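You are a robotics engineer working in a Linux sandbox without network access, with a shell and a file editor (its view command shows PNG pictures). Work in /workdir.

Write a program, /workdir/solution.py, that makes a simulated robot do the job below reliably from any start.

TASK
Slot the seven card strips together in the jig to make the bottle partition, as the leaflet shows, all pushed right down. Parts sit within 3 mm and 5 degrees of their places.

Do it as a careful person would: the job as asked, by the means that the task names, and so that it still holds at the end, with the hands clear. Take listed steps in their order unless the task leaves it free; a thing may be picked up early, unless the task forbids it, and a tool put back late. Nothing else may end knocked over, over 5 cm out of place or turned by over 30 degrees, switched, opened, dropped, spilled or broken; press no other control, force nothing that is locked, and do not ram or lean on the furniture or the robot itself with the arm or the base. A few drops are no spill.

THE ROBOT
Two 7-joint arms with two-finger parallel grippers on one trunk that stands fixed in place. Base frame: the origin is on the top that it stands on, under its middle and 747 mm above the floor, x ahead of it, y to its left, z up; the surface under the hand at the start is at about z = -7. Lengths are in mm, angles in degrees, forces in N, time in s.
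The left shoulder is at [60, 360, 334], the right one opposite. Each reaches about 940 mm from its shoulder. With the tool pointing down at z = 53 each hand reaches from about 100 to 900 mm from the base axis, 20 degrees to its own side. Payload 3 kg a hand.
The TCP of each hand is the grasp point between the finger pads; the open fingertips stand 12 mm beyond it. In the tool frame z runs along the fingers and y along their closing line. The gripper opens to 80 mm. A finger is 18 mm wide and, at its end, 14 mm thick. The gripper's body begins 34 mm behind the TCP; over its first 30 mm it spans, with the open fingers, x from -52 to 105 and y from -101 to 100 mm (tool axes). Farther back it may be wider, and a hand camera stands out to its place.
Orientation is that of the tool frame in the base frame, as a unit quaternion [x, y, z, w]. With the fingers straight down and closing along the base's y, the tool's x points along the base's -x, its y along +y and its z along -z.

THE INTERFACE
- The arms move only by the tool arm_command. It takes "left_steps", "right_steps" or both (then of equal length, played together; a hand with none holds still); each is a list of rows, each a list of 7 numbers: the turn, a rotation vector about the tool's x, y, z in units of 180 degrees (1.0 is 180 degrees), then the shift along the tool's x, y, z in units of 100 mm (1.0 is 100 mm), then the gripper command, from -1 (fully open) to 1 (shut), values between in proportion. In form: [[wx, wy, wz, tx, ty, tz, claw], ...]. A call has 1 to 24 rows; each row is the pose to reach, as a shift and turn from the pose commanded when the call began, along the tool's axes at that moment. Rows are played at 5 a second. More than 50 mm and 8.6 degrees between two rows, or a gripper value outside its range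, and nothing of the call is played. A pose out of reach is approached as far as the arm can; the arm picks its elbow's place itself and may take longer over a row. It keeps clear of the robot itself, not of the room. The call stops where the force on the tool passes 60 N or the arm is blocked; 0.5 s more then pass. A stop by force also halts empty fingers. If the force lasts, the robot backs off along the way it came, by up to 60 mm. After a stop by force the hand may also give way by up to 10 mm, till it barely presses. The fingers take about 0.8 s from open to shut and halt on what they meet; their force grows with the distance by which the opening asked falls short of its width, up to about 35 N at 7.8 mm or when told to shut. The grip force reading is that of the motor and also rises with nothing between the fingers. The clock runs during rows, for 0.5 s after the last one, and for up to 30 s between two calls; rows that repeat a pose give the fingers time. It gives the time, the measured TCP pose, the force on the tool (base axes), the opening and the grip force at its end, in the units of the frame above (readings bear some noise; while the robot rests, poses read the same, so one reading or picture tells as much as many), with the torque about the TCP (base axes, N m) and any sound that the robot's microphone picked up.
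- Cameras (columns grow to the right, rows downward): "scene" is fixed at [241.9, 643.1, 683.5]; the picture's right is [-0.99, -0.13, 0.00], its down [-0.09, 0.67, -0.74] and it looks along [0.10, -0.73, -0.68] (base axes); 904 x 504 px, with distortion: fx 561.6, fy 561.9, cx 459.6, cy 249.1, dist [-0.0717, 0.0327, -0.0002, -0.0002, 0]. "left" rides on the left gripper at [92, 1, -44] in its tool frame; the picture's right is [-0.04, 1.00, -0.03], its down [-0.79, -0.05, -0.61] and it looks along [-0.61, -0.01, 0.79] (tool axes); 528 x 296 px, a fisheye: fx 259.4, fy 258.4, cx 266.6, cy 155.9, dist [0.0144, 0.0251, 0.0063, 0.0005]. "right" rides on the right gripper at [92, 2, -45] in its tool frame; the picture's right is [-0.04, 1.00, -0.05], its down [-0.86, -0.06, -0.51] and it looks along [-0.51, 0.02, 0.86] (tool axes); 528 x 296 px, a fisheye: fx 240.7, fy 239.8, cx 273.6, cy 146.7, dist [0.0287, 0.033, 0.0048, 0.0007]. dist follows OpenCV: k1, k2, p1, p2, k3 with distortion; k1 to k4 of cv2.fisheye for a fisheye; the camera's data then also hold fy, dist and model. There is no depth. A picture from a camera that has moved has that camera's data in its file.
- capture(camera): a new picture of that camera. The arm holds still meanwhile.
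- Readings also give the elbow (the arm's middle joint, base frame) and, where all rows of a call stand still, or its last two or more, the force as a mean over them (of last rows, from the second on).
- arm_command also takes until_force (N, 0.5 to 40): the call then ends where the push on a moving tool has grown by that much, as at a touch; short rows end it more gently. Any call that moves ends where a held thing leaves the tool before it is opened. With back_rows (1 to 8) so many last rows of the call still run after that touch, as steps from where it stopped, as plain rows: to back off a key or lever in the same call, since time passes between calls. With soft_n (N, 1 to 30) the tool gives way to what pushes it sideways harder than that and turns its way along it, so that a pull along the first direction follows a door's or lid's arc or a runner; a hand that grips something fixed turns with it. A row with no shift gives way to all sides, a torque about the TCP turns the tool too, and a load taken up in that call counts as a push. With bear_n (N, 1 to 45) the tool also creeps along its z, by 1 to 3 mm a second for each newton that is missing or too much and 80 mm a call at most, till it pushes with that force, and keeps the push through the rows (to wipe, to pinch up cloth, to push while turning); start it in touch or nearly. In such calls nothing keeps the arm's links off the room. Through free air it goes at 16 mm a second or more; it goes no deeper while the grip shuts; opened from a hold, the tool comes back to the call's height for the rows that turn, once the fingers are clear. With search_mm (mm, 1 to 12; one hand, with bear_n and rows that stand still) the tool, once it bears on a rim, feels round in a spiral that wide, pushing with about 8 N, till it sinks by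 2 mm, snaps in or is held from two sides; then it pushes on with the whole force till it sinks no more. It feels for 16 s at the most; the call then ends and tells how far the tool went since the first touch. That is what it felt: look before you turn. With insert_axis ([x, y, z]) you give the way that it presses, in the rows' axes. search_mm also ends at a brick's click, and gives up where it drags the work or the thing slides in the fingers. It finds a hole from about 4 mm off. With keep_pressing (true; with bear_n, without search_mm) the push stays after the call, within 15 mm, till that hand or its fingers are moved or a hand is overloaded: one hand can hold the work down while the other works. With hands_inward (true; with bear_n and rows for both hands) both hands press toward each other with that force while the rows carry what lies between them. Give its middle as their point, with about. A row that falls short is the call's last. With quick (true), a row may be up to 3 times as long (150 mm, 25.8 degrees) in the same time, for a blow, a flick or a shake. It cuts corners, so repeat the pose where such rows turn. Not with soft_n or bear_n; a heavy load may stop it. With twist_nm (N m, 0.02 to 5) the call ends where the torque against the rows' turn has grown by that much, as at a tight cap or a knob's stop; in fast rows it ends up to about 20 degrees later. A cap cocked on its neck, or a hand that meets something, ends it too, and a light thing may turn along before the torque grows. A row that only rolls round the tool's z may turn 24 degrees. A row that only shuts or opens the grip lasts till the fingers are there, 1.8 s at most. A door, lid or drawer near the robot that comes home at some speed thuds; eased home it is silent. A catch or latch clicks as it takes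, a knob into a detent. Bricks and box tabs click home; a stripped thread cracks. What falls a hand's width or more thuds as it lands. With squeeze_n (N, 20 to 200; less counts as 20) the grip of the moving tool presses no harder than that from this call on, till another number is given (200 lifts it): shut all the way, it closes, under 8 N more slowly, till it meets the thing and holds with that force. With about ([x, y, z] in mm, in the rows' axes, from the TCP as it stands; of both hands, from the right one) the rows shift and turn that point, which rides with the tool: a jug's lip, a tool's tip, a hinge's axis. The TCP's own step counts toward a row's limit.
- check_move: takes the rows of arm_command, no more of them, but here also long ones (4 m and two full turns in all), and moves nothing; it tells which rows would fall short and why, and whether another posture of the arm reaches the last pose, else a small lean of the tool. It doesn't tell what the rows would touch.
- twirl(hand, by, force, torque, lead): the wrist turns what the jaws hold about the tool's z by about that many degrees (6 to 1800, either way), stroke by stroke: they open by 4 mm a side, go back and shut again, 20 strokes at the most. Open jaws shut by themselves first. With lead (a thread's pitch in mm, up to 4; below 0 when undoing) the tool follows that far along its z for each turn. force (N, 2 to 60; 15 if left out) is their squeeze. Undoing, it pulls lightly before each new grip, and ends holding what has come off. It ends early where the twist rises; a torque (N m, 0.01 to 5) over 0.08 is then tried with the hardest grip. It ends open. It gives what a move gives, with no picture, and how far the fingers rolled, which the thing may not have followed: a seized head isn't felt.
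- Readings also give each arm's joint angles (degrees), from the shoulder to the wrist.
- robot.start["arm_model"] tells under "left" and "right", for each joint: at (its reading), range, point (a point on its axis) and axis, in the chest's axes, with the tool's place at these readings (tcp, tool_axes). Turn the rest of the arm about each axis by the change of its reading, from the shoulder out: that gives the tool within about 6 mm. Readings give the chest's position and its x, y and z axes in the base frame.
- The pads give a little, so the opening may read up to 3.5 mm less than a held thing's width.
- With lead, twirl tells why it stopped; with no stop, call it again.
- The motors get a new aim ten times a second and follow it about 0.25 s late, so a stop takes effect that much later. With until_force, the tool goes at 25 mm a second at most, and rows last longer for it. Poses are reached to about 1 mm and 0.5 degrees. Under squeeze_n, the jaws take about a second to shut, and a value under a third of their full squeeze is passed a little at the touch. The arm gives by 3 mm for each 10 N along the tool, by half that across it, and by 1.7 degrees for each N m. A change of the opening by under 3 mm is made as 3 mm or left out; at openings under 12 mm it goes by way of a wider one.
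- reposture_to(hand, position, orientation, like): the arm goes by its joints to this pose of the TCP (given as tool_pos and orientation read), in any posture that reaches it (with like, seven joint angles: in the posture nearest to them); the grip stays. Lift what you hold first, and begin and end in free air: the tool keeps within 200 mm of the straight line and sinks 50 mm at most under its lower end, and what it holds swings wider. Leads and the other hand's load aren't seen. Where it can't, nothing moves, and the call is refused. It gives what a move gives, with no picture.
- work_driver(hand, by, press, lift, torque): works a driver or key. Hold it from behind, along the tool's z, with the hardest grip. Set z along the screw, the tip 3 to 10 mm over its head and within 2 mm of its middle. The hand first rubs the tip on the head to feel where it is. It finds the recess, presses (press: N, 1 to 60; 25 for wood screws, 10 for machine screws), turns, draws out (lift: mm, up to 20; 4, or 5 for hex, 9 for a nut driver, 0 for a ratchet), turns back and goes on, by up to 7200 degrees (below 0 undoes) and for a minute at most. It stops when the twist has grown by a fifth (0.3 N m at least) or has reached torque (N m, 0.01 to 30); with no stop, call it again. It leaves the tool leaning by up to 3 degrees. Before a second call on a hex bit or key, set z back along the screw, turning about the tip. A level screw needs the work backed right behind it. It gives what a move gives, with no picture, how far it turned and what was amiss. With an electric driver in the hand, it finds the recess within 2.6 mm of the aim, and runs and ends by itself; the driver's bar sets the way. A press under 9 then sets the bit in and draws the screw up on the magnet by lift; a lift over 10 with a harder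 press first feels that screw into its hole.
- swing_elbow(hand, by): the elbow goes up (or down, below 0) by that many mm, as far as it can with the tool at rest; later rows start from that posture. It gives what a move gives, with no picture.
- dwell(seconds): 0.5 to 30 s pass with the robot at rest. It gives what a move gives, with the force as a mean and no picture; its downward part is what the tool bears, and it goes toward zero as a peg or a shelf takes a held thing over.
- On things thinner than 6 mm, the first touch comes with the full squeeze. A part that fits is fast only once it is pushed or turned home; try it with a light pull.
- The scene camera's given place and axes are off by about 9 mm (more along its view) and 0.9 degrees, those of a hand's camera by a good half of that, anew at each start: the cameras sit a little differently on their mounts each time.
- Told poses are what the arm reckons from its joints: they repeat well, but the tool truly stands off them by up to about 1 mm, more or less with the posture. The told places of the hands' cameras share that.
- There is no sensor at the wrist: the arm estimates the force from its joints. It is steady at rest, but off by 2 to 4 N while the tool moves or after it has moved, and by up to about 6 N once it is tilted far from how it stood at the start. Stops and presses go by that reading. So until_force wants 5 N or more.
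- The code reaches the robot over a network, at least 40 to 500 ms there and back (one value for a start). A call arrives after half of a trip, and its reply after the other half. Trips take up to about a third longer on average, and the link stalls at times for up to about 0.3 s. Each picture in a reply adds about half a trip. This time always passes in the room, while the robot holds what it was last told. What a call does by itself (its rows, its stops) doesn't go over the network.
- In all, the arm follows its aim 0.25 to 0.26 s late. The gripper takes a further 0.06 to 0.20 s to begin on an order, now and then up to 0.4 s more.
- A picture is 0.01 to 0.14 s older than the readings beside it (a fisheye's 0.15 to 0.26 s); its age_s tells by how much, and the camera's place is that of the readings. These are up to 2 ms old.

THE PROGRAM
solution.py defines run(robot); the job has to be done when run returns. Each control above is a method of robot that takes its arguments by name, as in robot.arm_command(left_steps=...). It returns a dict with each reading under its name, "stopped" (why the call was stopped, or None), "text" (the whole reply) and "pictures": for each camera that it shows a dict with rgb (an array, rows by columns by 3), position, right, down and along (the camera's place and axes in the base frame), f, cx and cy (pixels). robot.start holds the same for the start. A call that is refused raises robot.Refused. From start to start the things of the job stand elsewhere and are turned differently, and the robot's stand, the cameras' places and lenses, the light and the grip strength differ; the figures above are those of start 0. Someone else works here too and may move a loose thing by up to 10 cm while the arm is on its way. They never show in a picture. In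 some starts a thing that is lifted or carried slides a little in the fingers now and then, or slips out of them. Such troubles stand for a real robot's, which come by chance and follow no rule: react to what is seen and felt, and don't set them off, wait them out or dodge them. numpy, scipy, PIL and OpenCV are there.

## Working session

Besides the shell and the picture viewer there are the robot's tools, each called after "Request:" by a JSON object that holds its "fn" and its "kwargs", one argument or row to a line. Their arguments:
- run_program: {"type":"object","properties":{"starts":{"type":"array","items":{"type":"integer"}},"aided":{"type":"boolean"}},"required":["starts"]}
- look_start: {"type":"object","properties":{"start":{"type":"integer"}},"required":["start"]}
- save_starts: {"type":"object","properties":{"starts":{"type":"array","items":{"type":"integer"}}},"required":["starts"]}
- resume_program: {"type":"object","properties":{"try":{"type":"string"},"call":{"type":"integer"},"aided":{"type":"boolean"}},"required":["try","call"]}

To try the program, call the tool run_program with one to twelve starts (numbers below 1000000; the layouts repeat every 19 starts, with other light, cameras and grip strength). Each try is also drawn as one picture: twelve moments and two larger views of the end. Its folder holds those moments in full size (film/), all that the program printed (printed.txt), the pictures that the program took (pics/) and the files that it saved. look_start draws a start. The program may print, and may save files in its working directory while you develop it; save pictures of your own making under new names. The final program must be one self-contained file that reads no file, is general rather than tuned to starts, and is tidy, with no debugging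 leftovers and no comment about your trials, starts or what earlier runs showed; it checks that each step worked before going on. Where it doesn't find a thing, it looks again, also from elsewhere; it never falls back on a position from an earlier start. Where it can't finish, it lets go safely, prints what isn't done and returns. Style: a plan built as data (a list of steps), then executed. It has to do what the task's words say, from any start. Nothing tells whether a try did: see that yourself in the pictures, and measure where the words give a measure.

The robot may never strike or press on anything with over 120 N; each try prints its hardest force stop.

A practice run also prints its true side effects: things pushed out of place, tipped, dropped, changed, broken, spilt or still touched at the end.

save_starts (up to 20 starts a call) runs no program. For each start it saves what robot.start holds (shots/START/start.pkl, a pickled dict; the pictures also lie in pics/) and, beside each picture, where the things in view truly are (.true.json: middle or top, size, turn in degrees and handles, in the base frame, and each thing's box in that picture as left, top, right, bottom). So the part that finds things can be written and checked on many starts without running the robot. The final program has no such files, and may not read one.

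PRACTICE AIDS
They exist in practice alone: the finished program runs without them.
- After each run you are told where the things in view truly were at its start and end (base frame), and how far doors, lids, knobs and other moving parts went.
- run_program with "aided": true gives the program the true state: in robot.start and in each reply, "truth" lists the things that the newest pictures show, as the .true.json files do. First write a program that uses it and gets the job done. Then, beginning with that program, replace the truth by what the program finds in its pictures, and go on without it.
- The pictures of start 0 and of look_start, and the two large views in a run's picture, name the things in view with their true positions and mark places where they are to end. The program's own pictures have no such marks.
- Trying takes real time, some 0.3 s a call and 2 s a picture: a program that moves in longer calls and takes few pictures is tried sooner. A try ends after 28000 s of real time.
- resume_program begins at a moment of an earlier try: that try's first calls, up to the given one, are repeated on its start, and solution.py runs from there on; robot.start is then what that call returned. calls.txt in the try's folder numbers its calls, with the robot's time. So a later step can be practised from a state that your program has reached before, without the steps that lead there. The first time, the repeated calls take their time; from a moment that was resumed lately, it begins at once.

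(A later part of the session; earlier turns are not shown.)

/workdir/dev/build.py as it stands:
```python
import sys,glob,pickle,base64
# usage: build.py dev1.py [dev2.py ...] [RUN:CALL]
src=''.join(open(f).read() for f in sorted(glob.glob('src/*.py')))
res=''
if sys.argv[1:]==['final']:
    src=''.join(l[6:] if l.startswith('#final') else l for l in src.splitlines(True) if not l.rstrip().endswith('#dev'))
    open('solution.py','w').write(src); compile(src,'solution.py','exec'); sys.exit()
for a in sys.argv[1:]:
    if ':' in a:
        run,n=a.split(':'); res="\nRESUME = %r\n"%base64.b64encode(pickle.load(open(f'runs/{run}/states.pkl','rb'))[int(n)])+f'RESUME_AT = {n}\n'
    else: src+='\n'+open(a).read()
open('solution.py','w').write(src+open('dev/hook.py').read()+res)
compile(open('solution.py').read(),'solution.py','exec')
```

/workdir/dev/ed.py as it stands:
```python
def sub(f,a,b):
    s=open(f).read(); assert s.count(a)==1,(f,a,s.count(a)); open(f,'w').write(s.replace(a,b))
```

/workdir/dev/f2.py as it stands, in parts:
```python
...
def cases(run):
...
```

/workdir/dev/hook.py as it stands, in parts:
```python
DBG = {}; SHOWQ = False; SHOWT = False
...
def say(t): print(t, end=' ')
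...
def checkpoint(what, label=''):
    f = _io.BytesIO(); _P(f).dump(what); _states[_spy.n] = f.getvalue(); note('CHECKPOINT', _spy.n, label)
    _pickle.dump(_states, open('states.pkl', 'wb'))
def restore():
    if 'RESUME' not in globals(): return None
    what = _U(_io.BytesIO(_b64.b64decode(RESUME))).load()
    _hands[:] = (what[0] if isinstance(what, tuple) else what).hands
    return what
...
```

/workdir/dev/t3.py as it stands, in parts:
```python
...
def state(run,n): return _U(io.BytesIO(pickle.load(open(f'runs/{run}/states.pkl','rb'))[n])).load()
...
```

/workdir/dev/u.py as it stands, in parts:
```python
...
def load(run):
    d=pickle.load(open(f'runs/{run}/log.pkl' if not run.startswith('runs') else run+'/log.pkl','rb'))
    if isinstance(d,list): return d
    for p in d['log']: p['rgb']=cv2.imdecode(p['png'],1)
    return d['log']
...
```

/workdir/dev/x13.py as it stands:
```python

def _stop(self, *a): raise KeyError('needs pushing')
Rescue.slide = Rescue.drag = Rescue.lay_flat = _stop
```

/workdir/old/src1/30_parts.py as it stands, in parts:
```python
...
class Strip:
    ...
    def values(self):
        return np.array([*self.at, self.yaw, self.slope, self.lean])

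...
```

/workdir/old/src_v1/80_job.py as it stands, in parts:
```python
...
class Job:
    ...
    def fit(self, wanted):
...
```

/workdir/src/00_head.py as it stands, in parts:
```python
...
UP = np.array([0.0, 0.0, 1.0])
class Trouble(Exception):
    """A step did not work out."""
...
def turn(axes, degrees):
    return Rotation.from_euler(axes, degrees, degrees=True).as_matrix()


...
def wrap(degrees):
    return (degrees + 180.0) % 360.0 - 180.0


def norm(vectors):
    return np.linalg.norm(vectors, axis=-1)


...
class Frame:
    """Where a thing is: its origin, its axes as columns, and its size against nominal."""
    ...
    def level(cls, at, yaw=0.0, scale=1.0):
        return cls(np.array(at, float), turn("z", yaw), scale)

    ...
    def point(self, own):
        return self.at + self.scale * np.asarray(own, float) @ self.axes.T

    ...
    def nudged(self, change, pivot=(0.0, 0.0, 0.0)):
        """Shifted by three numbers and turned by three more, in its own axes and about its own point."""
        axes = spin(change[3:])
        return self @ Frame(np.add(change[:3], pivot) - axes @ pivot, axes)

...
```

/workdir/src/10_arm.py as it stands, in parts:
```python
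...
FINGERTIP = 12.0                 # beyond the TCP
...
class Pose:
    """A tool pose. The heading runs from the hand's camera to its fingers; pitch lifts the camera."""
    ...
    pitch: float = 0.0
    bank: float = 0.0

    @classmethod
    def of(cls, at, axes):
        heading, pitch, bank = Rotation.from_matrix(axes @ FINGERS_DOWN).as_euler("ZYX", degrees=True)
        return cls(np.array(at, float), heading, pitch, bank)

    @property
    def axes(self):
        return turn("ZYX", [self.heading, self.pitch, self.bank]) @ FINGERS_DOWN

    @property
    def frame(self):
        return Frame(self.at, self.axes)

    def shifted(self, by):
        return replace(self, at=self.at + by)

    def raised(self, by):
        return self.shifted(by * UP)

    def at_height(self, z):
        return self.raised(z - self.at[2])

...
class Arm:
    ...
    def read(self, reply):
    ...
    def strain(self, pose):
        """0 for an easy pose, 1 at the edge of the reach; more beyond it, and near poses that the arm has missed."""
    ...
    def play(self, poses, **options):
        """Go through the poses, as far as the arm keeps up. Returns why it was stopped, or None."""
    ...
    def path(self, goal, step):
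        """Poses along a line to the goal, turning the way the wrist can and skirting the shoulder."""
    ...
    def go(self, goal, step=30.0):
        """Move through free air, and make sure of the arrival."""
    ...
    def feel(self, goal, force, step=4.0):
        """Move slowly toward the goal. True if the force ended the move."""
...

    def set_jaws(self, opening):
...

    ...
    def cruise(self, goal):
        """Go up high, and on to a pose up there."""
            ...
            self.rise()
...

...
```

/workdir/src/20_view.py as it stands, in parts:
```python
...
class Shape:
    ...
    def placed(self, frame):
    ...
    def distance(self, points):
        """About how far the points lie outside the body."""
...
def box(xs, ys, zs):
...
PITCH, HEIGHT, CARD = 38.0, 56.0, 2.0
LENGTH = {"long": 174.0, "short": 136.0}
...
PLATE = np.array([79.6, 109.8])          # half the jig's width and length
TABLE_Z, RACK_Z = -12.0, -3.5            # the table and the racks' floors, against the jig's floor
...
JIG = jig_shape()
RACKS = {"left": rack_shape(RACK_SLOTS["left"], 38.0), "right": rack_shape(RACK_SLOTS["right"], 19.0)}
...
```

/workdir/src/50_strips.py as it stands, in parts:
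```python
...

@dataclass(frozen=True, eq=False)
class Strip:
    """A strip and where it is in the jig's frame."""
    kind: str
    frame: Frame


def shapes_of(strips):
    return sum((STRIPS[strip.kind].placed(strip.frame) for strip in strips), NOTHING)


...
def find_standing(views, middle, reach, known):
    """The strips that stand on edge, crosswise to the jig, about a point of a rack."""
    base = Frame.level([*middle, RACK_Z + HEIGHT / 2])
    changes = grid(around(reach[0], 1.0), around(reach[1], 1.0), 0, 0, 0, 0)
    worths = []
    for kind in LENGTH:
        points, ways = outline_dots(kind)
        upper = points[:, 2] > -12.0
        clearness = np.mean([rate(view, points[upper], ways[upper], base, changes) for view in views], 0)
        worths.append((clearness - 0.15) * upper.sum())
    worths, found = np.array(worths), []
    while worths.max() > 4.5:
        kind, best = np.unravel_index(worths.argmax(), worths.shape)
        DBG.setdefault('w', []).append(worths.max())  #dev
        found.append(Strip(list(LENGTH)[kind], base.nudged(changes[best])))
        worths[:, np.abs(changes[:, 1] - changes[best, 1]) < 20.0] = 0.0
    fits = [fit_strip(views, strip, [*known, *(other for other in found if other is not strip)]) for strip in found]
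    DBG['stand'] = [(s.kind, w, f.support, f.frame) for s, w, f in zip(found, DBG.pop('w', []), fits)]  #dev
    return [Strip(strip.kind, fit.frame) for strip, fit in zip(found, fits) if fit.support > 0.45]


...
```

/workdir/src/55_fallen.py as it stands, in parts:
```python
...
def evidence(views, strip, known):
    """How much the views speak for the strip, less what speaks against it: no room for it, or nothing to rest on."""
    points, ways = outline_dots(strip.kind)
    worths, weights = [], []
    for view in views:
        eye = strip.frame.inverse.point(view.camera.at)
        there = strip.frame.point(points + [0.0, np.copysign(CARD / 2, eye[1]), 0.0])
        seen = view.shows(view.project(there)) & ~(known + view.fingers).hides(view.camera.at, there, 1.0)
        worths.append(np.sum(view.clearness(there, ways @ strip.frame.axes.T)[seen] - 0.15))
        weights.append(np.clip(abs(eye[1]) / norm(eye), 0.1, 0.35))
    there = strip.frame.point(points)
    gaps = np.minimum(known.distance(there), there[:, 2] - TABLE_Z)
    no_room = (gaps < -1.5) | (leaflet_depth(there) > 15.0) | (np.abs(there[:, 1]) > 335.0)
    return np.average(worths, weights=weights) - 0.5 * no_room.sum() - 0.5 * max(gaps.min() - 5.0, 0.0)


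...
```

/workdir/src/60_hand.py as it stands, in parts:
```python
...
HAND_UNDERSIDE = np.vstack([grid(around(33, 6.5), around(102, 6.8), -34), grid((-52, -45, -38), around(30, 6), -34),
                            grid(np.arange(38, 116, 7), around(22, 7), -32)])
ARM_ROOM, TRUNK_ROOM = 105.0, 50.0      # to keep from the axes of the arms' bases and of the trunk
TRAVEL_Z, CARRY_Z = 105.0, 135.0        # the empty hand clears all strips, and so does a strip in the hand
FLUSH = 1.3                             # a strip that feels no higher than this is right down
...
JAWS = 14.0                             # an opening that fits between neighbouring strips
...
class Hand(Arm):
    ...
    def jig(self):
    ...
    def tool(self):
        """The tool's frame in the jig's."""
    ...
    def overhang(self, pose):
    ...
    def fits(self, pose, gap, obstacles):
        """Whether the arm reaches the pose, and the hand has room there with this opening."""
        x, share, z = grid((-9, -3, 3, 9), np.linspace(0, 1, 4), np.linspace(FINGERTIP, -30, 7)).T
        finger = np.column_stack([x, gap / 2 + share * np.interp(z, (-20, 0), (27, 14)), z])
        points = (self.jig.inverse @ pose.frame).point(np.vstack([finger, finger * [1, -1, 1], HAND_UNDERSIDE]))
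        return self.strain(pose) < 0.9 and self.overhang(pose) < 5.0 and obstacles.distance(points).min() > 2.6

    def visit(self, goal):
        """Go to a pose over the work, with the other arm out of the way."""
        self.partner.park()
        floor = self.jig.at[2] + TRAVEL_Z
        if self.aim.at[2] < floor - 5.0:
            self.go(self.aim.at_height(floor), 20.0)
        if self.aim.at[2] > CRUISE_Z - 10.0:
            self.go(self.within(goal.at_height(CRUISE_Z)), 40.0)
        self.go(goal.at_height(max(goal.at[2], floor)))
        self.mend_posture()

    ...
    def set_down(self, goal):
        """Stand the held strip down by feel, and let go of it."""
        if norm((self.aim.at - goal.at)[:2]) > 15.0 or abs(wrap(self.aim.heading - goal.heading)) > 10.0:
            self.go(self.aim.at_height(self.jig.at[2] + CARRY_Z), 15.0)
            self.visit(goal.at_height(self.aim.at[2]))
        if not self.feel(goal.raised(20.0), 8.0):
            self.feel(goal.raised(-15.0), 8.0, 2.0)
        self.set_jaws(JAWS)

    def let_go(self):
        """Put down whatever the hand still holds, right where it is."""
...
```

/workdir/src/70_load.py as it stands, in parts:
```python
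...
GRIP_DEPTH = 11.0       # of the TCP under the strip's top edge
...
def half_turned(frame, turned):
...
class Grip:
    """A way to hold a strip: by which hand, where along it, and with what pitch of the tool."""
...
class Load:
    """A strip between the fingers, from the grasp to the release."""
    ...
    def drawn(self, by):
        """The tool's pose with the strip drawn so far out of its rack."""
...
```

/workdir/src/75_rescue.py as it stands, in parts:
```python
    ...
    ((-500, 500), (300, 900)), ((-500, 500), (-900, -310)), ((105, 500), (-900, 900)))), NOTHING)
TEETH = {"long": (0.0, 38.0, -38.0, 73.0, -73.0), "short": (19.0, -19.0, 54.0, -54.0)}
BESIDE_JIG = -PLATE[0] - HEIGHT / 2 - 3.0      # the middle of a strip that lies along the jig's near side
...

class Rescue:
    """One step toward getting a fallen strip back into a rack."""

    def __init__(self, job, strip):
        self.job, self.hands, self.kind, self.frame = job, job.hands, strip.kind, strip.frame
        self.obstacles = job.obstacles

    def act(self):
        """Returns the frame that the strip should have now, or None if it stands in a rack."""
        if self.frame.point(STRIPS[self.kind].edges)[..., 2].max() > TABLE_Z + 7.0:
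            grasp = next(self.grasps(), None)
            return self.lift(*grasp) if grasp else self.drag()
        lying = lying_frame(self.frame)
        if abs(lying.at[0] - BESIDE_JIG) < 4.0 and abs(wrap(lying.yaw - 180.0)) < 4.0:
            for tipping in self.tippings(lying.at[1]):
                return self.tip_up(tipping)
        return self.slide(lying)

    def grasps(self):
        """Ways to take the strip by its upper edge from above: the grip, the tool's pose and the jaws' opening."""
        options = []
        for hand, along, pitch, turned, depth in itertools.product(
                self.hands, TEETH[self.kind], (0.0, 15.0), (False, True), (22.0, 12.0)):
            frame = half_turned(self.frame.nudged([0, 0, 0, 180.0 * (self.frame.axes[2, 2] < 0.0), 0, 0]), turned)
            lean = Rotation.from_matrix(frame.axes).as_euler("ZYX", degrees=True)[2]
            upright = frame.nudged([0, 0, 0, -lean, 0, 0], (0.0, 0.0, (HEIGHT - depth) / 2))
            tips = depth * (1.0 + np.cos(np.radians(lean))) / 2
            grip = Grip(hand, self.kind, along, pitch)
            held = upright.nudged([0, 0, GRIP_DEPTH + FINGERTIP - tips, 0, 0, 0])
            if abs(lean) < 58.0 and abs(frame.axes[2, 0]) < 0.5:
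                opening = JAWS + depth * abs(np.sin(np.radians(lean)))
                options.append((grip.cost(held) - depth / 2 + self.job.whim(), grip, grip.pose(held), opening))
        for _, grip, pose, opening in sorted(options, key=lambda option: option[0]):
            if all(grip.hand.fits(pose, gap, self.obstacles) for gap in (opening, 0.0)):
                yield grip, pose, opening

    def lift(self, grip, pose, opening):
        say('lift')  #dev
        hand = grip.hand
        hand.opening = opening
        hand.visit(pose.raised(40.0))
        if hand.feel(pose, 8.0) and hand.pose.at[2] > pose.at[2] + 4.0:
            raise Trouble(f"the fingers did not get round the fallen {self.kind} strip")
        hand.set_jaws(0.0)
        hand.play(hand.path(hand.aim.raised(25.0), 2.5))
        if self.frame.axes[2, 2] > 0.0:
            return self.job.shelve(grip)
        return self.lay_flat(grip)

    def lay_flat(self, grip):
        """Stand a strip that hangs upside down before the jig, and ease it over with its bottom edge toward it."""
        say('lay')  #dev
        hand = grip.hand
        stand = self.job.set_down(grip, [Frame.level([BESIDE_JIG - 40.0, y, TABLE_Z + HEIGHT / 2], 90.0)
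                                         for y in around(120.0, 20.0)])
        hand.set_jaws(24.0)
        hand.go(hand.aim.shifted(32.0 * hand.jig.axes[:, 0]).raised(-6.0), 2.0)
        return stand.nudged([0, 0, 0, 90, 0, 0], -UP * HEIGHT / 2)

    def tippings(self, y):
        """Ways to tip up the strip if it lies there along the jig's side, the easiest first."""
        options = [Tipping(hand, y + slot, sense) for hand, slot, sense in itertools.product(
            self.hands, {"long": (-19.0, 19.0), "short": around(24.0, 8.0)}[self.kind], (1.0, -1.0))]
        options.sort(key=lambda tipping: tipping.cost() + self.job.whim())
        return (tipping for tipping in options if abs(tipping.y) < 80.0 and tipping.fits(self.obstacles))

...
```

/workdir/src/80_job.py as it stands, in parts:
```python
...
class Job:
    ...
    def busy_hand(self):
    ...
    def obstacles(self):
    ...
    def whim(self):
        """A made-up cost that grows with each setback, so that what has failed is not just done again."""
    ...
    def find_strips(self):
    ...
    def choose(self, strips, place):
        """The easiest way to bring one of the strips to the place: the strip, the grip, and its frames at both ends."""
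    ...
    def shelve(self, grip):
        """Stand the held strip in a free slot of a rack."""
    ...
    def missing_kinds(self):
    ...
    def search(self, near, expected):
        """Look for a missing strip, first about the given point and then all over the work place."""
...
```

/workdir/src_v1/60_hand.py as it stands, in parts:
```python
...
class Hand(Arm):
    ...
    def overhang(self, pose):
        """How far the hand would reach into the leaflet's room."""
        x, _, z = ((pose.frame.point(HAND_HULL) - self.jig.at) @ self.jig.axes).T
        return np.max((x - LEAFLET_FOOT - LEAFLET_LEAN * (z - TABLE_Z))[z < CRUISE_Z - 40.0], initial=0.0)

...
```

```bash
cd /workdir && cat > /tmp/e.py <<'EOF'
exec(open('dev/ed.py').read())
f='src/50_strips.py'
sub(f,'''        DBG.setdefault('w', []).append(worths.max())  #dev
        found.append(Strip(list(LENGTH)[kind], base.nudged(changes[best])))''','''        found[Strip(list(LENGTH)[kind], base.nudged(changes[best]))] = worths.max()''')
sub(f,'np.array(worths), []','np.array(worths), {}')
sub(f,'''zip(found, DBG.pop('w', []), fits)''','''zip(found, found.values(), fits)''')
sub(f,'if fit.support > 0.45]','if found[strip] * fit.support > 4.2]')
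f='src/75_rescue.py'
s=open(f).read()
a=s.index('    def grasps'); b=s.index('    def tippings')
s=s[:a]+'''    def grasps(self):
        """Ways to get the fingers round one of the strip's long edges, the easiest first."""
        options = []
        for upended, turned, bank, depth in itertools.product((False, True), (False, True), BANKS, (28.0, 20.0, 12.0)):
            frame = half_turned(self.frame.nudged([0, 0, 0, 180.0 * upended, 0, 0]), turned)
            _, slope, lean = Rotation.from_matrix(frame.axes).as_euler("ZYX", degrees=True)
            skew = lean - np.copysign(bank, lean)
            _, width, hold = np.abs(turn("x", skew)[:, 2]) * depth
            if abs(lean) < bank or abs(skew) > 72.0 or abs(slope) > 35.0 or not 7.0 < hold < 24.0:
                continue
            held = frame.nudged([0, 0, 0, -skew, 0, 0], (0.0, 0.0, (HEIGHT - depth) / 2))
            held = held.nudged([0, 0, GRIP_DEPTH + FINGERTIP - (depth + hold) / 2, 0, 0, 0])
            for hand, along, pitch in itertools.product(self.hands, TEETH[self.kind], (0.0, 15.0)):
                grip = Grip(hand, self.kind, along, pitch)
                cost = grip.cost(held) - hold / 3.0 + (skew / 25.0) ** 2 + bank / 15.0 + 4.0 * upended
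                options.append((cost + self.job.whim(), Grasp(grip, grip.pose(held), JAWS + width, upended)))
                object.__setattr__(options[-1][1], 'info', (hand.side[0], along, pitch, bank, round(skew), depth, upended))  #dev
        firm = self.job.firm + TABLE
        for _, grasp in sorted(options, key=lambda option: option[0]):
            hand = grasp.grip.hand
            if hand.fits(grasp.pose, 0.0, firm) and all(
                    hand.fits(grasp.pose.backed(by), grasp.opening, self.obstacles) for by in (0.0, 30.0)):
                yield grasp

    def lift(self, grasp):
        say('lift' + ','.join(map(str, grasp.info)).replace('.0', ''))  #dev
        grip, hand = grasp.grip, grasp.grip.hand
        hand.opening = grasp.opening
        hand.visit(grasp.pose.backed(30.0))
        met = hand.feel(grasp.pose.backed(30.0), 8.0) or hand.feel(grasp.pose, 6.0, 2.5)
        if met and norm(hand.pose.at - grasp.pose.at) > 8.0:
            raise Trouble(f"the fingers did not get round the fallen {self.kind} strip")
        hand.set_jaws(0.0)
        say('g%.0f' % hand.gap)  #dev
        hand.play(hand.path(hand.aim.raised(50.0), 2.5))
        say('g%.1f' % hand.gap)  #dev
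        if hand.gap > 1.5 * CARD:
            self.part(grip)
        self.job.shelve(self.hand_over(grip) if grasp.upended else grip)

    def part(self, grip):
        """Of two strips that came up together, put the lower one back into its slot and take the higher one."""
        say('part')  #dev
        hand = grip.hand
        slot = min(self.job.slots, key=lambda slot: norm(slot.at - hand.tool.at))
        self.job.set_down(grip, [slot])
        self.job.loose.append(Strip(self.kind, slot))
        for _ in range(6):
            hand.go(hand.aim.raised(5.0))
            hand.set_jaws(0.0)
            if hand.gap < 1.5 * CARD:
                return
            hand.set_jaws(JAWS)

    def hand_over(self, grip):
        """Pass a strip that hangs upside down to the other hand, which takes it by its top edge."""
        say('hand')  #dev
        giver, taker = grip.hand, grip.hand.partner
        if not giver.holds:
            raise Trouble(f"the fingers do not hold the {self.kind} strip")
        taker.opening = 30.0
        reach = (HEIGHT / 2 - GRIP_DEPTH) * giver.jig.scale + 2.0
        meeting = {hand: Pose(np.array([400.0, hand.sign * reach, 400.0]), 0.0, 0.0, -90.0 * hand.sign)
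                   for hand in (giver, taker)}
        for hand, pose in meeting.items():
            hand.cruise(pose.backed(150.0))
        giver.go(Pose.of(meeting[giver].at, meeting[giver].axes @ turn("y", grip.pitch)))
        taker.go(meeting[taker].backed(60.0))
        taker.feel(meeting[taker], 10.0)
        taker.set_jaws(0.0)
        if taker.holds:
            giver.set_jaws(30.0)
        for hand, pose in meeting.items():
            hand.go(pose.backed(150.0), 15.0)
        return replace(grip, hand=taker, pitch=0.0)

'''+s[b:]
s=s.replace('''class Rescue:''','''@dataclass(frozen=True, eq=False)
class Grasp:
    """A way to take a fallen strip, by its top edge or else, upended, by its bottom edge."""
    grip: Grip
    pose: Pose
    opening: float
    upended: bool


class Rescue:''').replace('self.lift(*grasp)','self.lift(grasp)').replace('''TEETH = {''','''TABLE = box((-900, 900), (-900, 900), (TABLE_Z - 30.0, TABLE_Z - 1.0))
BANKS = (0.0, 12.0, 22.0, 28.0, 34.0, 45.0)
TEETH = {''')
open(f,'w').write(s)
sub('src/10_arm.py','''    def at_height(self, z):''','''    def backed(self, by):
        return self.shifted(-by * self.axes[:, 2])

    def at_height(self, z):''')
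sub('src/80_job.py','''    @property
    def known(self):
        racks = (RACKS[side].placed(frame) for side, frame in self.racks.items())
        return sum(racks, JIG + shapes_of(self.loose + self.seated))
''','''    @property
    def firm(self):
        return sum((RACKS[side].placed(frame) for side, frame in self.racks.items()), JIG + shapes_of(self.seated))

    @property
    def known(self):
        return self.firm + shapes_of(self.loose)
''')
sub('src/60_hand.py','''        floor = self.jig.at[2] + TRAVEL_Z
        if self.aim.at[2] < floor - 5.0:
            self.go(self.aim.at_height(floor), 20.0)
''','''        floor = self.jig.at[2] + TRAVEL_Z + 2.0 * max(abs(self.aim.bank) - 20.0, abs(goal.bank) - 20.0, 0.0)
        if self.aim.at[2] < floor - 5.0:
            self.go(self.aim.at_height(floor), 20.0)
''')
sub('src/60_hand.py','''        if norm((self.aim.at - goal.at)[:2]) > 15.0 or abs(wrap(self.aim.heading - goal.heading)) > 10.0:
            self.go(self.aim.at_height(self.jig.at[2] + CARRY_Z), 15.0)
            self.visit(goal.at_height(self.aim.at[2]))
        if not self.feel(goal.raised(20.0), 8.0):
            self.feel(goal.raised(-15.0), 8.0, 2.0)
''','''        if norm((self.aim.at - goal.at)[:2]) > 15.0 or abs(wrap(self.aim.heading - goal.heading)) > 10.0:
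            height = self.jig.at[2] + CARRY_Z
            self.go(self.aim.at_height(max(self.aim.at[2], height)), 15.0)
            self.visit(goal.at_height(height))
        self.feel(goal.raised(20.0), 8.0)
        self.feel(goal.raised(-20.0), 8.0, 2.0)
''')
sub('src/60_hand.py','105.0, 135.0','105.0, 145.0')
EOF
python3 /tmp/e.py; cat > dev/x14.py <<'EOF'

def drop(job, kind, x, y, z, yaw, bank=0.0):
    place = Strip(kind, Frame.level([x, y, 28], yaw))
    strip, grip, source, target = job.choose([s for s in job.loose if s.kind == kind], place)
    job.loose.remove(strip); load = Load(grip, source); hand = grip.hand
    hand.go(load.drawn(90.0), 15.0); home = load.grip.pose(target.nudged([0, 0, 0, bank*np.cos(np.radians(target.yaw-yaw)), 0, 0], -28*UP))
    hand.visit(home.raised(90.0)); hand.go(home.raised(z), 15.0)
    hand.opening = 80.0 if bank else 10.0; hand.play([hand.aim]*5 + hand.path(home.raised(90.0), 15.0))
    return place
def rescue(job, near, expected, rounds=2):
    for i in range(rounds):
        job.again = near, expected, i; checkpoint(job, 'search'); del job.again
        job.setbacks = i
        strip = job.search(near, expected)
        if not strip: return
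        job.found = strip; checkpoint(job, 'found'); del job.found
        try:
            frame = Rescue(job, strip).act()
            if not frame:
                job.find_strips(); print('OK' if not job.missing_kinds() else 'MISSING')
                if not job.missing_kinds(): return True
                frame = job.busy_hand.tool
        except Trouble as t:
            print(t); frame = strip.frame; job.busy_hand.let_go()
        near, expected = frame.at, [strip, Strip(strip.kind, frame)]
def run(robot):
    job = restore()
    if 'found' in vars(job):
        print(Rescue(job, vars(job).pop('found')).act()); return
    if 'again' in vars(job):
        if not rescue(job, *vars(job).pop('again')[:2], ROUNDS): return
    for d in DROPS:
        place = drop(job, *d)
        if not rescue(job, place.frame.at, [], ROUNDS): return
ROUNDS = 2
EOF
echo "DROPS=[('short',0,5,60,0,25),('short',0,-110,30,0,-25),('short',0,110,30,0,-25)]" > /tmp/d.py; python3 dev/build.py dev/x13.py dev/x14.py /tmp/d.py 061_start126:173
```

```text
(no output)
```

Request:
{"fn": "resume_program", "kwargs": {
  "try": "061_start126",
  "call": 173,
  "aided": true
}}

```text
start 126: the program ran to its end; ended at 726 s after 191 calls; force stops 0; side effects: none; picture: runs/063_start126/film.png
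truly, at the start (base frame, mm): long strip middle [306.0, 235.0, 36.0], turned 0.0 degrees; long strip middle [306.0, 202.0, 36.0], turned 0.0 degrees; long strip middle [306.0, 168.0, 36.0], turned 0.0 degrees; short strip middle [308.0, -153.0, 36.0], turned 0.0 degrees; short strip middle [308.0, -186.0, 36.0], turned 0.0 degrees; short strip middle [309.0, -220.0, 36.0], turned 0.0 degrees; short strip middle [309.0, -254.0, 36.0], turned 0.0 degrees; spine cloth roll middle [534.0, 247.0, 13.0], turned 135.0 degrees; leaflet middle [563.0, -58.0, 138.0], turned -85.0 degrees; cut board pile middle [543.0, -409.0, 19.0], turned 39.0 degrees; green swatch middle [388.0, 343.0, 19.0], turned -90.0 degrees; spine cloth roll middle [392.0, -306.0, 13.0], turned -123.0 degrees; blue swatch middle [365.0, 417.0, 19.0], turned -95.0 degrees; orange swatch middle [398.0, 495.0, 19.0], turned -90.0 degrees; leaflet middle [582.0, 583.0, 138.0], turned -90.0 degrees; purple swatch middle [247.0, 343.0, 19.0], turned -95.0 degrees
truly, at the end (base frame, mm): long strip middle [297.0, -122.0, 67.0], turned 99.0 degrees; long strip middle [308.0, 1.0, 40.0], turned 90.0 degrees; long strip middle [345.0, 1.0, 40.0], turned 90.0 degrees; short strip middle [343.0, -137.0, 63.0], turned -32.0 degrees; short strip middle [308.0, -185.0, 36.0], turned 0.0 degrees; short strip middle [309.0, -220.0, 36.0], turned 0.0 degrees; short strip middle [309.0, -254.0, 36.0], turned 0.0 degrees; purple swatch middle [247.0, 343.0, 19.0], turned -95.0 degrees; green swatch middle [388.0, 343.0, 19.0], turned -90.0 degrees; blue swatch middle [365.0, 417.0, 19.0], turned -95.0 degrees; red swatch middle [261.0, 495.0, 19.0], turned -89.0 degrees; orange swatch middle [398.0, 495.0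, 19.0], turned -90.0 degrees; leaflet middle [582.0, 583.0, 138.0], turned -90.0 degrees; title cover middle [204.0, 668.0, 19.0], turned -90.0 degrees; spine cloth roll middle [534.0, 247.0, 13.0], turned 135.0 degrees; leaflet middle [563.0, -58.0, 138.0], turned -85.0 degrees
<3,-6,71 t24 y2 w18> liftl,19,0,12,12,20,False g2 g2.0 MISSING
<-8,-141,60 t129 y-81 w11 TRUE -10,-123,55 t50> <36,-137,50 t45 y146 w12> <-7,-141,60 t129 y-81 w13 TRUE -10,-123,55 t50> <35,-137,50 t45 y146 w13> <34,-138,51 t45 y147 w13> <35,-138,51 t45 y147 w12> <-219,-245,11 t146 y0 w4 TRUE -10,-123,55 t50> <15,1,33 t26 y-90 w5 TRUE -10,-123,55 t50> <-99,-1,14 t151 y-89 w3 TRUE -10,-123,55 t50> <15,5,32 t26 y-91 w2 TRUE -10,-123,55 t50> <-224,246,21 t152 y-14 w8 TRUE -10,-123,55 t50> <-260,249,14 t29 y3 w36 TRUE -10,-123,55 t50> b, place.frame.at, [], ROUNDS): return
           ~~~~~~^^^^^^^^^^^^^^^^^^^^^^^^^^^^^^^^^
  File "solution.py", line 1726, in rescue
    frame = Rescue(job, strip).act()
  File "solution.py", line 1260, in act
    return self.lift(grasp) if grasp else self.drag()
                                          ~~~~~~~~~^^
  File "solution.py", line 1706, in _stop
    def _stop(self, *a): raise KeyError('needs pushing')
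                         ^^^^^^^^^^^^^^^^^^^^^^^^^^^^^^^
KeyError: 'needs pushing'


END l-10,-123,56/50 l1,0,29/3 l38,0,29/0 s35,-138,52/46 s0,-186,25/2 s1,-221,25/0 s1,-255,25/0
real 412 cpu 123
```

```bash
cd /workdir && for r in 061_start126 061_start124 061_start127 062_start130; do awk '/# plan short/{n++} n==1' runs/$r/trace.txt | grep -B1 '# down' | grep -v '^--' | paste - - | sed 's/.*F\[[^ ]* [^ ]* \([^]]*\)\].*down \([^ ]*\) .*/\2:\1/' | tr '\n' ' '; echo; done; grep -v capture runs/063_start126/trace.txt | sed -n '8,36p' | grep -v 'h[-0-9.]* p[0-9.]* b.*g79\|g80' | cut -c1-220
```

```text
55.1:-0.8 48.4:1.7 43.0:2.6 36.7:0.9 27.8:3.7 24.4:-0.4 21.0:4.6 17.8:2.4 15.2:2.1 10.5:4.4 4.4:3.6 -0.2:8.0 
54.9:-2.1 49.2:-1.0 43.6:0.1 37.1:-1.9 27.7:-0.9 24.8:-0.1 22.8:5.2 18.4:-0.4 15.1:0.4 10.2:2.5 4.0:2.8 -0.1:8.2 

55.0:-0.2 48.7:-1.3 43.6:0.7 37.6:1.0 28.0:1.8 18.3:0.3 15.1:2.0 9.5:2.2 2.9:2.4 0.7:11.5 0.3:29.6 
181 t338 arm r [18.6 -13.8 130.2] h0.2 p-0.1 b25.0 F[-0.3 -1.1 -0.8] g79.7 NEWl[-37.2 -0.3 28.2] y89 t3 NEWl[0.8 -0.5 28.2] y89 t3 NEWl[38.8 -0.7 28.2] y89 t3 NEWs[2.8 -6.5 72.2] y2 t22   
   # CHECKPOINT 181 search
   # <3,-6,71 t24 y2 w18>
   # CHECKPOINT 193 found
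196 t372 arm l [25.4 -20.0 338.7] h2.4 p2.0 b12.0 F[-0.9 0.9 0.0] g18.5   
197 t374 arm l [24.8 -20.1 119.1] h2.4 p2.0 b11.9 F[-1.1 1.3 0.1] g18.5   
198 t375 arm l [24.9 -20.0 119.3] h2.4 p2.0 b11.9 F[-1.1 1.3 0.0] g18.5 until=8.0  
199 t378 arm l [22.8 -13.5 89.6] h2.4 p2.0 b11.9 F[-0.9 0.9 1.1] g18.5 until=6.0  
200 t380 arm l [23.3 -13.3 89.9] h2.3 p2.0 b12.0 F[-0.5 2.1 1.5] g2.0 in[-20.1 5.1 -18.1] t13   
201 t385 arm l [23.0 -13.9 137.3] h2.4 p2.0 b11.9 F[0.1 0.7 -3.1] g2.0 in[-19.8 4.7 -18.5] t12 NEWl[-37.9 -0.8 74.8] y90 t3   
202 t386 arm l [23.8 -13.5 140.3] h2.4 p2.0 b11.9 F[-0.3 1.0 -2.9] g2.0 in[-20.6 4.4 -18.5] t12 NEWl[-36.9 0.2 77.8] y90 t3   
203 t387 arm l [23.9 -13.5 145.0] h2.4 p2.0 b11.9 F[-0.4 1.4 -2.7] g2.0 in[-20.7 4.4 -18.2] t12 NEWl[-36.9 0.2 82.8] y90 t3   
204 t389 arm l [18.9 -155.3 144.6] h0.2 p0.3 b0.1 F[-0.8 3.2 -0.8] g2.0 in[-19.5 0.4 -19.8] t0 NEWl[-38.6 -152.8 78.8] y88 t10   
205 t391 arm l [18.3 -154.6 119.1] h0.2 p0.5 b0.2 F[-0.7 1.8 1.1] g2.0 in[-19.9 0.7 -19.3] t1 NEWl[-39.6 -153.8 70.8] y88 t15 NEWs[0.3 -189.0 24.8] y0 t5 until=8.0 STOP  the force on the tool changed by as muc 
206 t393 arm l [18.5 -154.5 118.6] h-0.0 p0.3 b0.5 F[-0.7 1.6 -0.6] g2.0 in[-19.1 0.5 -18.8] t1 until=8.0 STOP  the force on the tool changed by as muc 
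207 t394 arm l [18.6 -154.4 118.6] h-0.0 p0.2 b-0.1 F[-0.9 1.9 -0.7] g13.9 NEWl[-15.6 -153.9 62.8] y90 t49 NEWs[31.4 -162.1 56.8] y-11 t46   
208 t397 arm l [35.8 86.5 156.6] h0.0 p24.4 b-0.3 F[-0.1 1.1 0.0] g13.9 NEWl[-10.4 -122.9 55.8] y98 t50 NEWs[35.5 -138.2 51.8] y-32 t46 NEWs[0.3 -186.0 24.8] y0 t2   
209 t398 arm l [35.9 86.1 156.6] h0.1 p24.4 b-0.2 F[-0.2 0.9 0.0] g13.9   
211 t401 arm l [36.8 335.9 156.3] h0.1 p24.4 b-0.2 F[-0.3 -0.6 0.3] g13.9   
```

```bash
cd /workdir && cat dev/f2.py; python3 - <<'EOF'
import pickle
print([c['tag'] for c in pickle.load(open('/workdir/runs/063_start126/cases.pkl','rb'))][-2:])
EOF
```

```text
exec(open('dev/lib.py').read())
import os
def cases(run):
    if not os.path.exists(f'runs/{run}/cases.pkl'): return
    L=load(run)
    for c in pickle.load(open(f'runs/{run}/cases.pkl','rb')):
        P=[p for p in L if p['tag']==c['tag'] and p['side']!='scene'][:6]
        for n in ('loose','seated','expected'): c[n]=[Strip(k,Frame(a,x)) for k,a,x in c[n]]
        c['known']=sum((RACKS[k].placed(Frame(*f)) for k,f in c['racks'].items()),JIG+shapes_of(c['loose']+c['seated']))
        c['V']=[view_of(p) for p in P]; c['run']=run; c['yaw']=eye_of(P[0]).jig.yaw if P else 0
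        yield c
if __name__=='__main__':
  ims=[]
  for c in cases(sys.argv[1]):
    if len(sys.argv)>2 and c['tag'].split()[1] not in sys.argv[2:]: continue
    t=time.time(); f=find_fallen(c['V'],c['kinds'],c['spot'],c['known'],c['expected']); t=time.time()-t; b=DBG['best']
    print(c['tag'],[(q['at'].round(),q['tilt']) for q in c['T']],bool(f),b and b.frame.at,np.round(DBG['guesses']),'%.0fs'%t)
    ims+=[lab(draw(v,STRIPS[b.kind],b.frame,c['known'],2,spacing=1)[:,150:-150],c['tag']) for v in c['V']]
  mont(ims,4 if len(ims)>4 else 2,'v/m1.png',0.55 if len(ims)>4 else 0.9)
['fallen 348', 'fallen 357']
```

```bash
cd /workdir && sed -i "s/mont(ims,4 if len(ims)>4 else 2,'v\/m1.png',0.55 if len(ims)>4 else 0.9)/mont(ims,4,'v\/m1.png',0.5)/" dev/f2.py && python3 dev/f2.py 063_start126 357
```

```text
fallen 357 [(array([ -11., -124.,   55.]), 50), (array([  35., -139.,   51.]), 46)] True [-260.84  249.18   14.47] [37. 37. 34. 34. 27. 10.] 5s
```

View /workdir/v/m1.png

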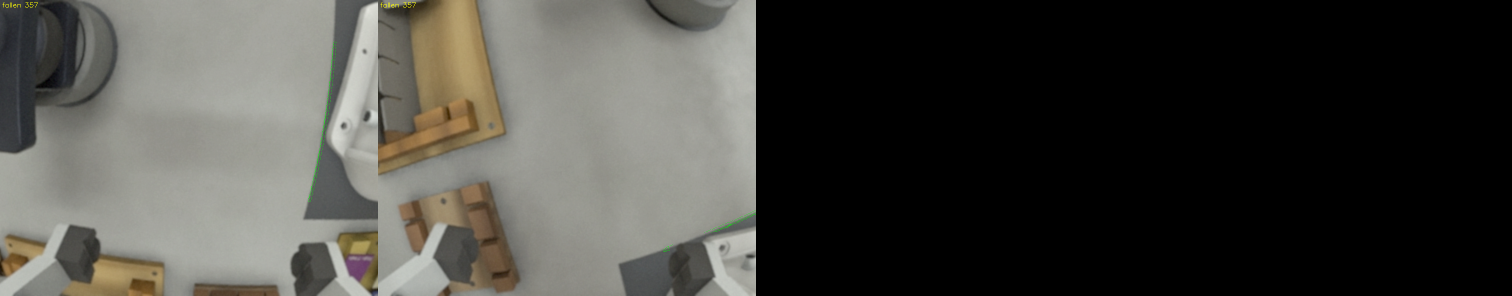

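```bash
cd /workdir && sed -n '1p;193p' runs/063_start126/calls.txt | cut -c1-100; cat > /tmp/e.py <<'EOF'
exec(open('dev/ed.py').read())
sub('src/55_fallen.py','np.clip(abs(eye[1]) / norm(eye), 0.1, 0.35)','min(abs(eye[1]) / norm(eye), 0.35)')
sub('src/55_fallen.py','np.average(worths, weights=weights)','np.dot(worths, weights) / max(sum(weights), 0.6)')
sub('src/75_rescue.py','''        hand.play(hand.path(hand.aim.raised(50.0), 2.5))
''','''        if self.job.seated and abs(self.frame.at[1]) < PLATE[1] and abs(self.frame.axes[0, 0]) > 0.9:
            # Pressed sideways, the long strips jam in the jig's combs and do not come up with a strip that is astride.
            hand.play(hand.path(hand.aim.backed(12.0), 1.5), bear_n=7.0, insert_axis=[1.0, 0.0, 0.0])
        hand.play(hand.path(hand.aim.raised(45.0), 2.5))
''')
sub('dev/x14.py','''        print(Rescue(job, vars(job).pop('found')).act()); return''','''        print(Rescue(job, vars(job).pop('found')).act())
        if not DROPS: return
        job.find_strips()''')
EOF
python3 /tmp/e.py; echo "DROPS=[]" > /tmp/d.py; python3 dev/build.py dev/x13.py dev/x14.py /tmp/d.py 063_start126:193
```

```text
1 1.2 s arm_command
193 352.1 s capture
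```

Request:
{"fn": "resume_program", "kwargs": {
  "try": "063_start126",
  "call": 193,
  "aided": true
}}

```text
start 126: the program ran to its end; ended at 392 s after 16 calls; force stops 0; side effects: the hand isn't clear of part short; picture: runs/064_start126/film.png
truly, at the start (base frame, mm): long strip middle [306.0, 235.0, 36.0], turned 0.0 degrees; long strip middle [306.0, 202.0, 36.0], turned 0.0 degrees; long strip middle [306.0, 168.0, 36.0], turned 0.0 degrees; short strip middle [308.0, -153.0, 36.0], turned 0.0 degrees; short strip middle [308.0, -186.0, 36.0], turned 0.0 degrees; short strip middle [309.0, -220.0, 36.0], turned 0.0 degrees; short strip middle [309.0, -254.0, 36.0], turned 0.0 degrees; spine cloth roll middle [534.0, 247.0, 13.0], turned 135.0 degrees; leaflet middle [563.0, -58.0, 138.0], turned -85.0 degrees; cut board pile middle [543.0, -409.0, 19.0], turned 39.0 degrees; green swatch middle [388.0, 343.0, 19.0], turned -90.0 degrees; spine cloth roll middle [392.0, -306.0, 13.0], turned -123.0 degrees; blue swatch middle [365.0, 417.0, 19.0], turned -95.0 degrees; orange swatch middle [398.0, 495.0, 19.0], turned -90.0 degrees; leaflet middle [582.0, 583.0, 138.0], turned -90.0 degrees; purple swatch middle [247.0, 343.0, 19.0], turned -95.0 degrees
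truly, at the end (base frame, mm): long strip middle [268.0, 1.0, 40.0], turned 90.0 degrees; long strip middle [306.0, 1.0, 40.0], turned 90.0 degrees; long strip middle [344.0, 1.0, 40.0], turned 90.0 degrees; short strip middle [308.0, -153.0, 36.0], turned 0.0 degrees; short strip middle [308.0, -186.0, 36.0], turned 0.0 degrees; short strip middle [309.0, -220.0, 36.0], turned 0.0 degrees; short strip middle [309.0, -254.0, 36.0], turned 0.0 degrees; spine cloth roll middle [392.0, -306.0, 13.0], turned -123.0 degrees; leaflet middle [563.0, -58.0, 138.0], turned -85.0 degrees; cut board pile middle [543.0, -409.0, 19.0], turned 39.0 degrees
liftl,19,0,12,12,20,False g2 g2.0 None

END l-39,0,29/3 l-1,0,29/3 l37,0,29/3 s0,-154,25/0 s0,-187,25/0 s1,-221,25/0 s1,-255,25/0
real 52 cpu 0
```

```bash
cd /workdir && sed -n '6,20p' runs/064_start126/trace.txt | cut -c1-250
```

```text
199 t370 arm l [23.0 -14.2 90.1] h2.3 p2.2 b12.0 F[-0.7 0.3 2.3] g18.5 until=6.0  
200 t371 arm l [22.9 -14.0 90.0] h2.3 p2.2 b12.1 F[-1.0 0.9 2.3] g2.0 in[-19.7 4.8 -18.2] t13   
201 t374 arm l [15.8 -16.7 102.0] h2.2 p2.1 b12.0 F[2.8 1.0 -0.5] g2.0 in[-19.6 4.4 -19.2] t12 NEWl[-38.9 0.2 28.8] y89 t3 NEWl[-0.9 0.0 28.8] y89 t3 NEWl[37.1 -0.2 28.8] y89 t3 bear_=7.0 inser=[1.0, 0.0, 0.0]  
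202 t378 arm l [15.4 -17.1 147.4] h2.3 p2.2 b12.0 F[-0.4 1.1 0.0] g2.0 in[-19.2 4.9 -18.6] t12   
203 t379 arm l [15.3 -17.1 146.9] h2.3 p2.2 b12.0 F[-0.2 1.0 0.0] g2.0 in[-19.1 4.8 -19.1] t12   
204 t381 arm l [19.4 -154.6 145.1] h0.2 p0.0 b-0.1 F[-0.4 3.2 0.4] g2.0 in[-18.0 0.6 -20.3] t0   
205 t386 arm l [18.7 -154.6 65.3] h0.2 p0.1 b0.0 F[0.0 1.3 -0.2] g2.0 in[-18.3 0.6 -19.5] t0 until=8.0  
206 t387 arm l [18.7 -154.3 61.6] h0.2 p0.1 b0.0 F[0.3 1.3 0.2] g2.0 in[-18.3 0.3 -19.8] t0 until=8.0  
207 t390 arm l [18.8 -154.6 44.6] h0.2 p0.2 b0.0 F[-0.6 2.1 1.1] g2.0 in[-18.4 0.6 -19.8] t0 until=8.0 STOP  the force on the tool changed by as muc 
208 t391 arm l [18.8 -154.6 44.6] h0.2 p0.2 b0.0 F[-0.4 1.5 -0.1] g13.9 NEWs[0.4 -154.0 24.8] y0 t0   
```

```bash
cd /workdir && echo "DROPS=[('short',15,5,60,0,25),('short',0,217,14,0,25),('short',0,-95,28,0,-25),('short',0,-95,28,0,25)]" > /tmp/d.py; python3 dev/build.py dev/x13.py dev/x14.py /tmp/d.py 061_start126:173
```

```text
(no output)
```

Request:
{"fn": "resume_program", "kwargs": {
  "try": "061_start126",
  "call": 173,
  "aided": true
}}

```text
start 126: the program ran to its end; ended at 505 s after 82 calls; force stops 0; side effects: none; picture: runs/065_start126/film.png
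truly, at the start (base frame, mm): long strip middle [306.0, 235.0, 36.0], turned 0.0 degrees; long strip middle [306.0, 202.0, 36.0], turned 0.0 degrees; long strip middle [306.0, 168.0, 36.0], turned 0.0 degrees; short strip middle [308.0, -153.0, 36.0], turned 0.0 degrees; short strip middle [308.0, -186.0, 36.0], turned 0.0 degrees; short strip middle [309.0, -220.0, 36.0], turned 0.0 degrees; short strip middle [309.0, -254.0, 36.0], turned 0.0 degrees; spine cloth roll middle [534.0, 247.0, 13.0], turned 135.0 degrees; leaflet middle [563.0, -58.0, 138.0], turned -85.0 degrees; cut board pile middle [543.0, -409.0, 19.0], turned 39.0 degrees; green swatch middle [388.0, 343.0, 19.0], turned -90.0 degrees; spine cloth roll middle [392.0, -306.0, 13.0], turned -123.0 degrees; blue swatch middle [365.0, 417.0, 19.0], turned -95.0 degrees; orange swatch middle [398.0, 495.0, 19.0], turned -90.0 degrees; leaflet middle [582.0, 583.0, 138.0], turned -90.0 degrees; purple swatch middle [247.0, 343.0, 19.0], turned -95.0 degrees
truly, at the end (base frame, mm): long strip middle [269.0, 1.0, 40.0], turned 90.0 degrees; long strip middle [307.0, 1.0, 40.0], turned 90.0 degrees; long strip middle [345.0, 1.0, 40.0], turned 90.0 degrees; short strip middle [308.0, 193.0, 23.0], turned 5.0 degrees; short strip middle [308.0, -186.0, 36.0], turned 0.0 degrees; short strip middle [309.0, -220.0, 36.0], turned 0.0 degrees; short strip middle [309.0, -254.0, 36.0], turned 0.0 degrees; green swatch middle [388.0, 343.0, 19.0], turned -90.0 degrees; purple swatch middle [247.0, 343.0, 19.0], turned -95.0 degrees; spine cloth roll middle [534.0, 247.0, 13.0], turned 135.0 degrees; blue swatch middle [365.0, 417.0, 19.0], turned -95.0 degrees; cream swatch middle [212.0, 418.0,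 19.0], turned -90.0 degrees; leaflet middle [563.0, -58.0, 138.0], turned -85.0 degrees; orange swatch middle [398.0, 495.0, 19.0], turned -90.0 degrees; red swatch middle [261.0, 495.0, 19.0], turned -89.0 degrees; leaflet middle [582.0, 583.0, 138.0], turned -90.0 degrees
<14,-23,57 t90 y0 w33> liftl,54,0,45,45,28,False g11 g2.0 OK
<1,192,11 t90 y4 w35> b, place.frame.at, [], ROUNDS): return
           ~~~~~~^^^^^^^^^^^^^^^^^^^^^^^^^^^^^^^^^
  File "solution.py", line 1729, in rescue
    frame = Rescue(job, strip).act()
  File "solution.py", line 1260, in act
    return self.lift(grasp) if grasp else self.drag()
                                          ~~~~~~~~~^^
  File "solution.py", line 1709, in _stop
    def _stop(self, *a): raise KeyError('needs pushing')
                         ^^^^^^^^^^^^^^^^^^^^^^^^^^^^^^^
KeyError: 'needs pushing'


END l-38,0,29/0 l0,0,29/0 l38,0,29/0 s2,192,12/90 s0,-187,25/0 s1,-221,25/0 s1,-255,25/0
real 179 cpu 25
```

```bash
cd /workdir && cat > /tmp/e.py <<'EOF'
exec(open('dev/ed.py').read())
f='src/75_rescue.py'
sub(f,'''        for upended, turned, bank, depth in itertools.product((False, True), (False, True), BANKS, (28.0, 20.0, 12.0)):''','''        for upended, turned, bank, hold in itertools.product((False, True), (False, True), BANKS, HOLDS):''')
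sub(f,'''            _, width, hold = np.abs(turn("x", skew)[:, 2]) * depth
            if abs(lean) < bank or abs(skew) > 72.0 or abs(slope) > 35.0 or not 7.0 < hold < 24.0:
                continue
            held = frame.nudged([0, 0, 0, -skew, 0, 0], (0.0, 0.0, (HEIGHT - depth) / 2))
            held = held.nudged([0, 0, GRIP_DEPTH + FINGERTIP - (depth + hold) / 2, 0, 0, 0])
''','''            _, sine, cosine = np.abs(turn("x", skew)[:, 2])
            if abs(lean) < bank or abs(skew) > 72.0 or abs(slope) > 35.0 or hold > 30.0 * cosine:
                continue
            under, over = 4.0 + 2.0 * cosine, 4.0 + (2.0 + hold * sine) / cosine      # from the edge to each finger
            held = frame.nudged([0, 0, 0, -skew, 0, 0], UP * HEIGHT / 2)
            held = held.nudged([0, np.copysign(over - under, skew) / 2, GRIP_DEPTH + FINGERTIP - hold, 0, 0, 0])
''')
sub(f,'JAWS + width','under + over')
sub(f,'round(skew), depth,','round(skew), hold,')
sub(f,'''TEETH = {"long": (0.0, 38.0, -38.0, 73.0, -73.0), "short": (19.0, -19.0, 54.0, -54.0)}''','''HOLDS = (20.0, 14.0, 10.0, 7.0)      # how far the fingertips go past the strip's edge
TEETH = {"long": (0.0, 38.0, -38.0, 73.0, -73.0), "short": (19.0, -19.0, 52.0, -52.0, 62.0, -62.0)}''')
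sub(f,'TABLE_Z - 1.0))','TABLE_Z))')
sub('src/60_hand.py','''        points = (self.jig.inverse @ pose.frame).point(np.vstack([finger, finger * [1, -1, 1], HAND_UNDERSIDE]))
        return self.strain(pose) < 0.9 and self.overhang(pose) < 5.0 and obstacles.distance(points).min() > 2.6
''','''        tool = self.jig.inverse @ pose.frame
        return self.strain(pose) < 0.9 and self.overhang(pose) < 5.0 and all(
            obstacles.distance(tool.point(points)).min() > room
            for points, room in ((np.vstack([finger, finger * [1, -1, 1]]), 1.0), (HAND_UNDERSIDE, 3.0)))
''')
EOF
python3 /tmp/e.py; grep CHECKP runs/065_start126/trace.txt | tail -1; cat > dev/g5.py <<'EOF'
exec(open('dev/t3.py').read())
job=state(sys.argv[1],int(sys.argv[2])); t=time.time()
for g in itertools.islice(Rescue(job,job.found).grasps(),5): print(g.info,round(g.opening),round(time.time()-t,1))
print(time.time()-t)
EOF
python3 dev/g5.py 065_start126 255
```

```text
   # CHECKPOINT 254 foundTraceback (most recent call last):
  File "/workdir/dev/g5.py", line 2, in <module>
    job=state(sys.argv[1],int(sys.argv[2])); t=time.time()
  File "<string>", line 5, in state
KeyError: 255
```

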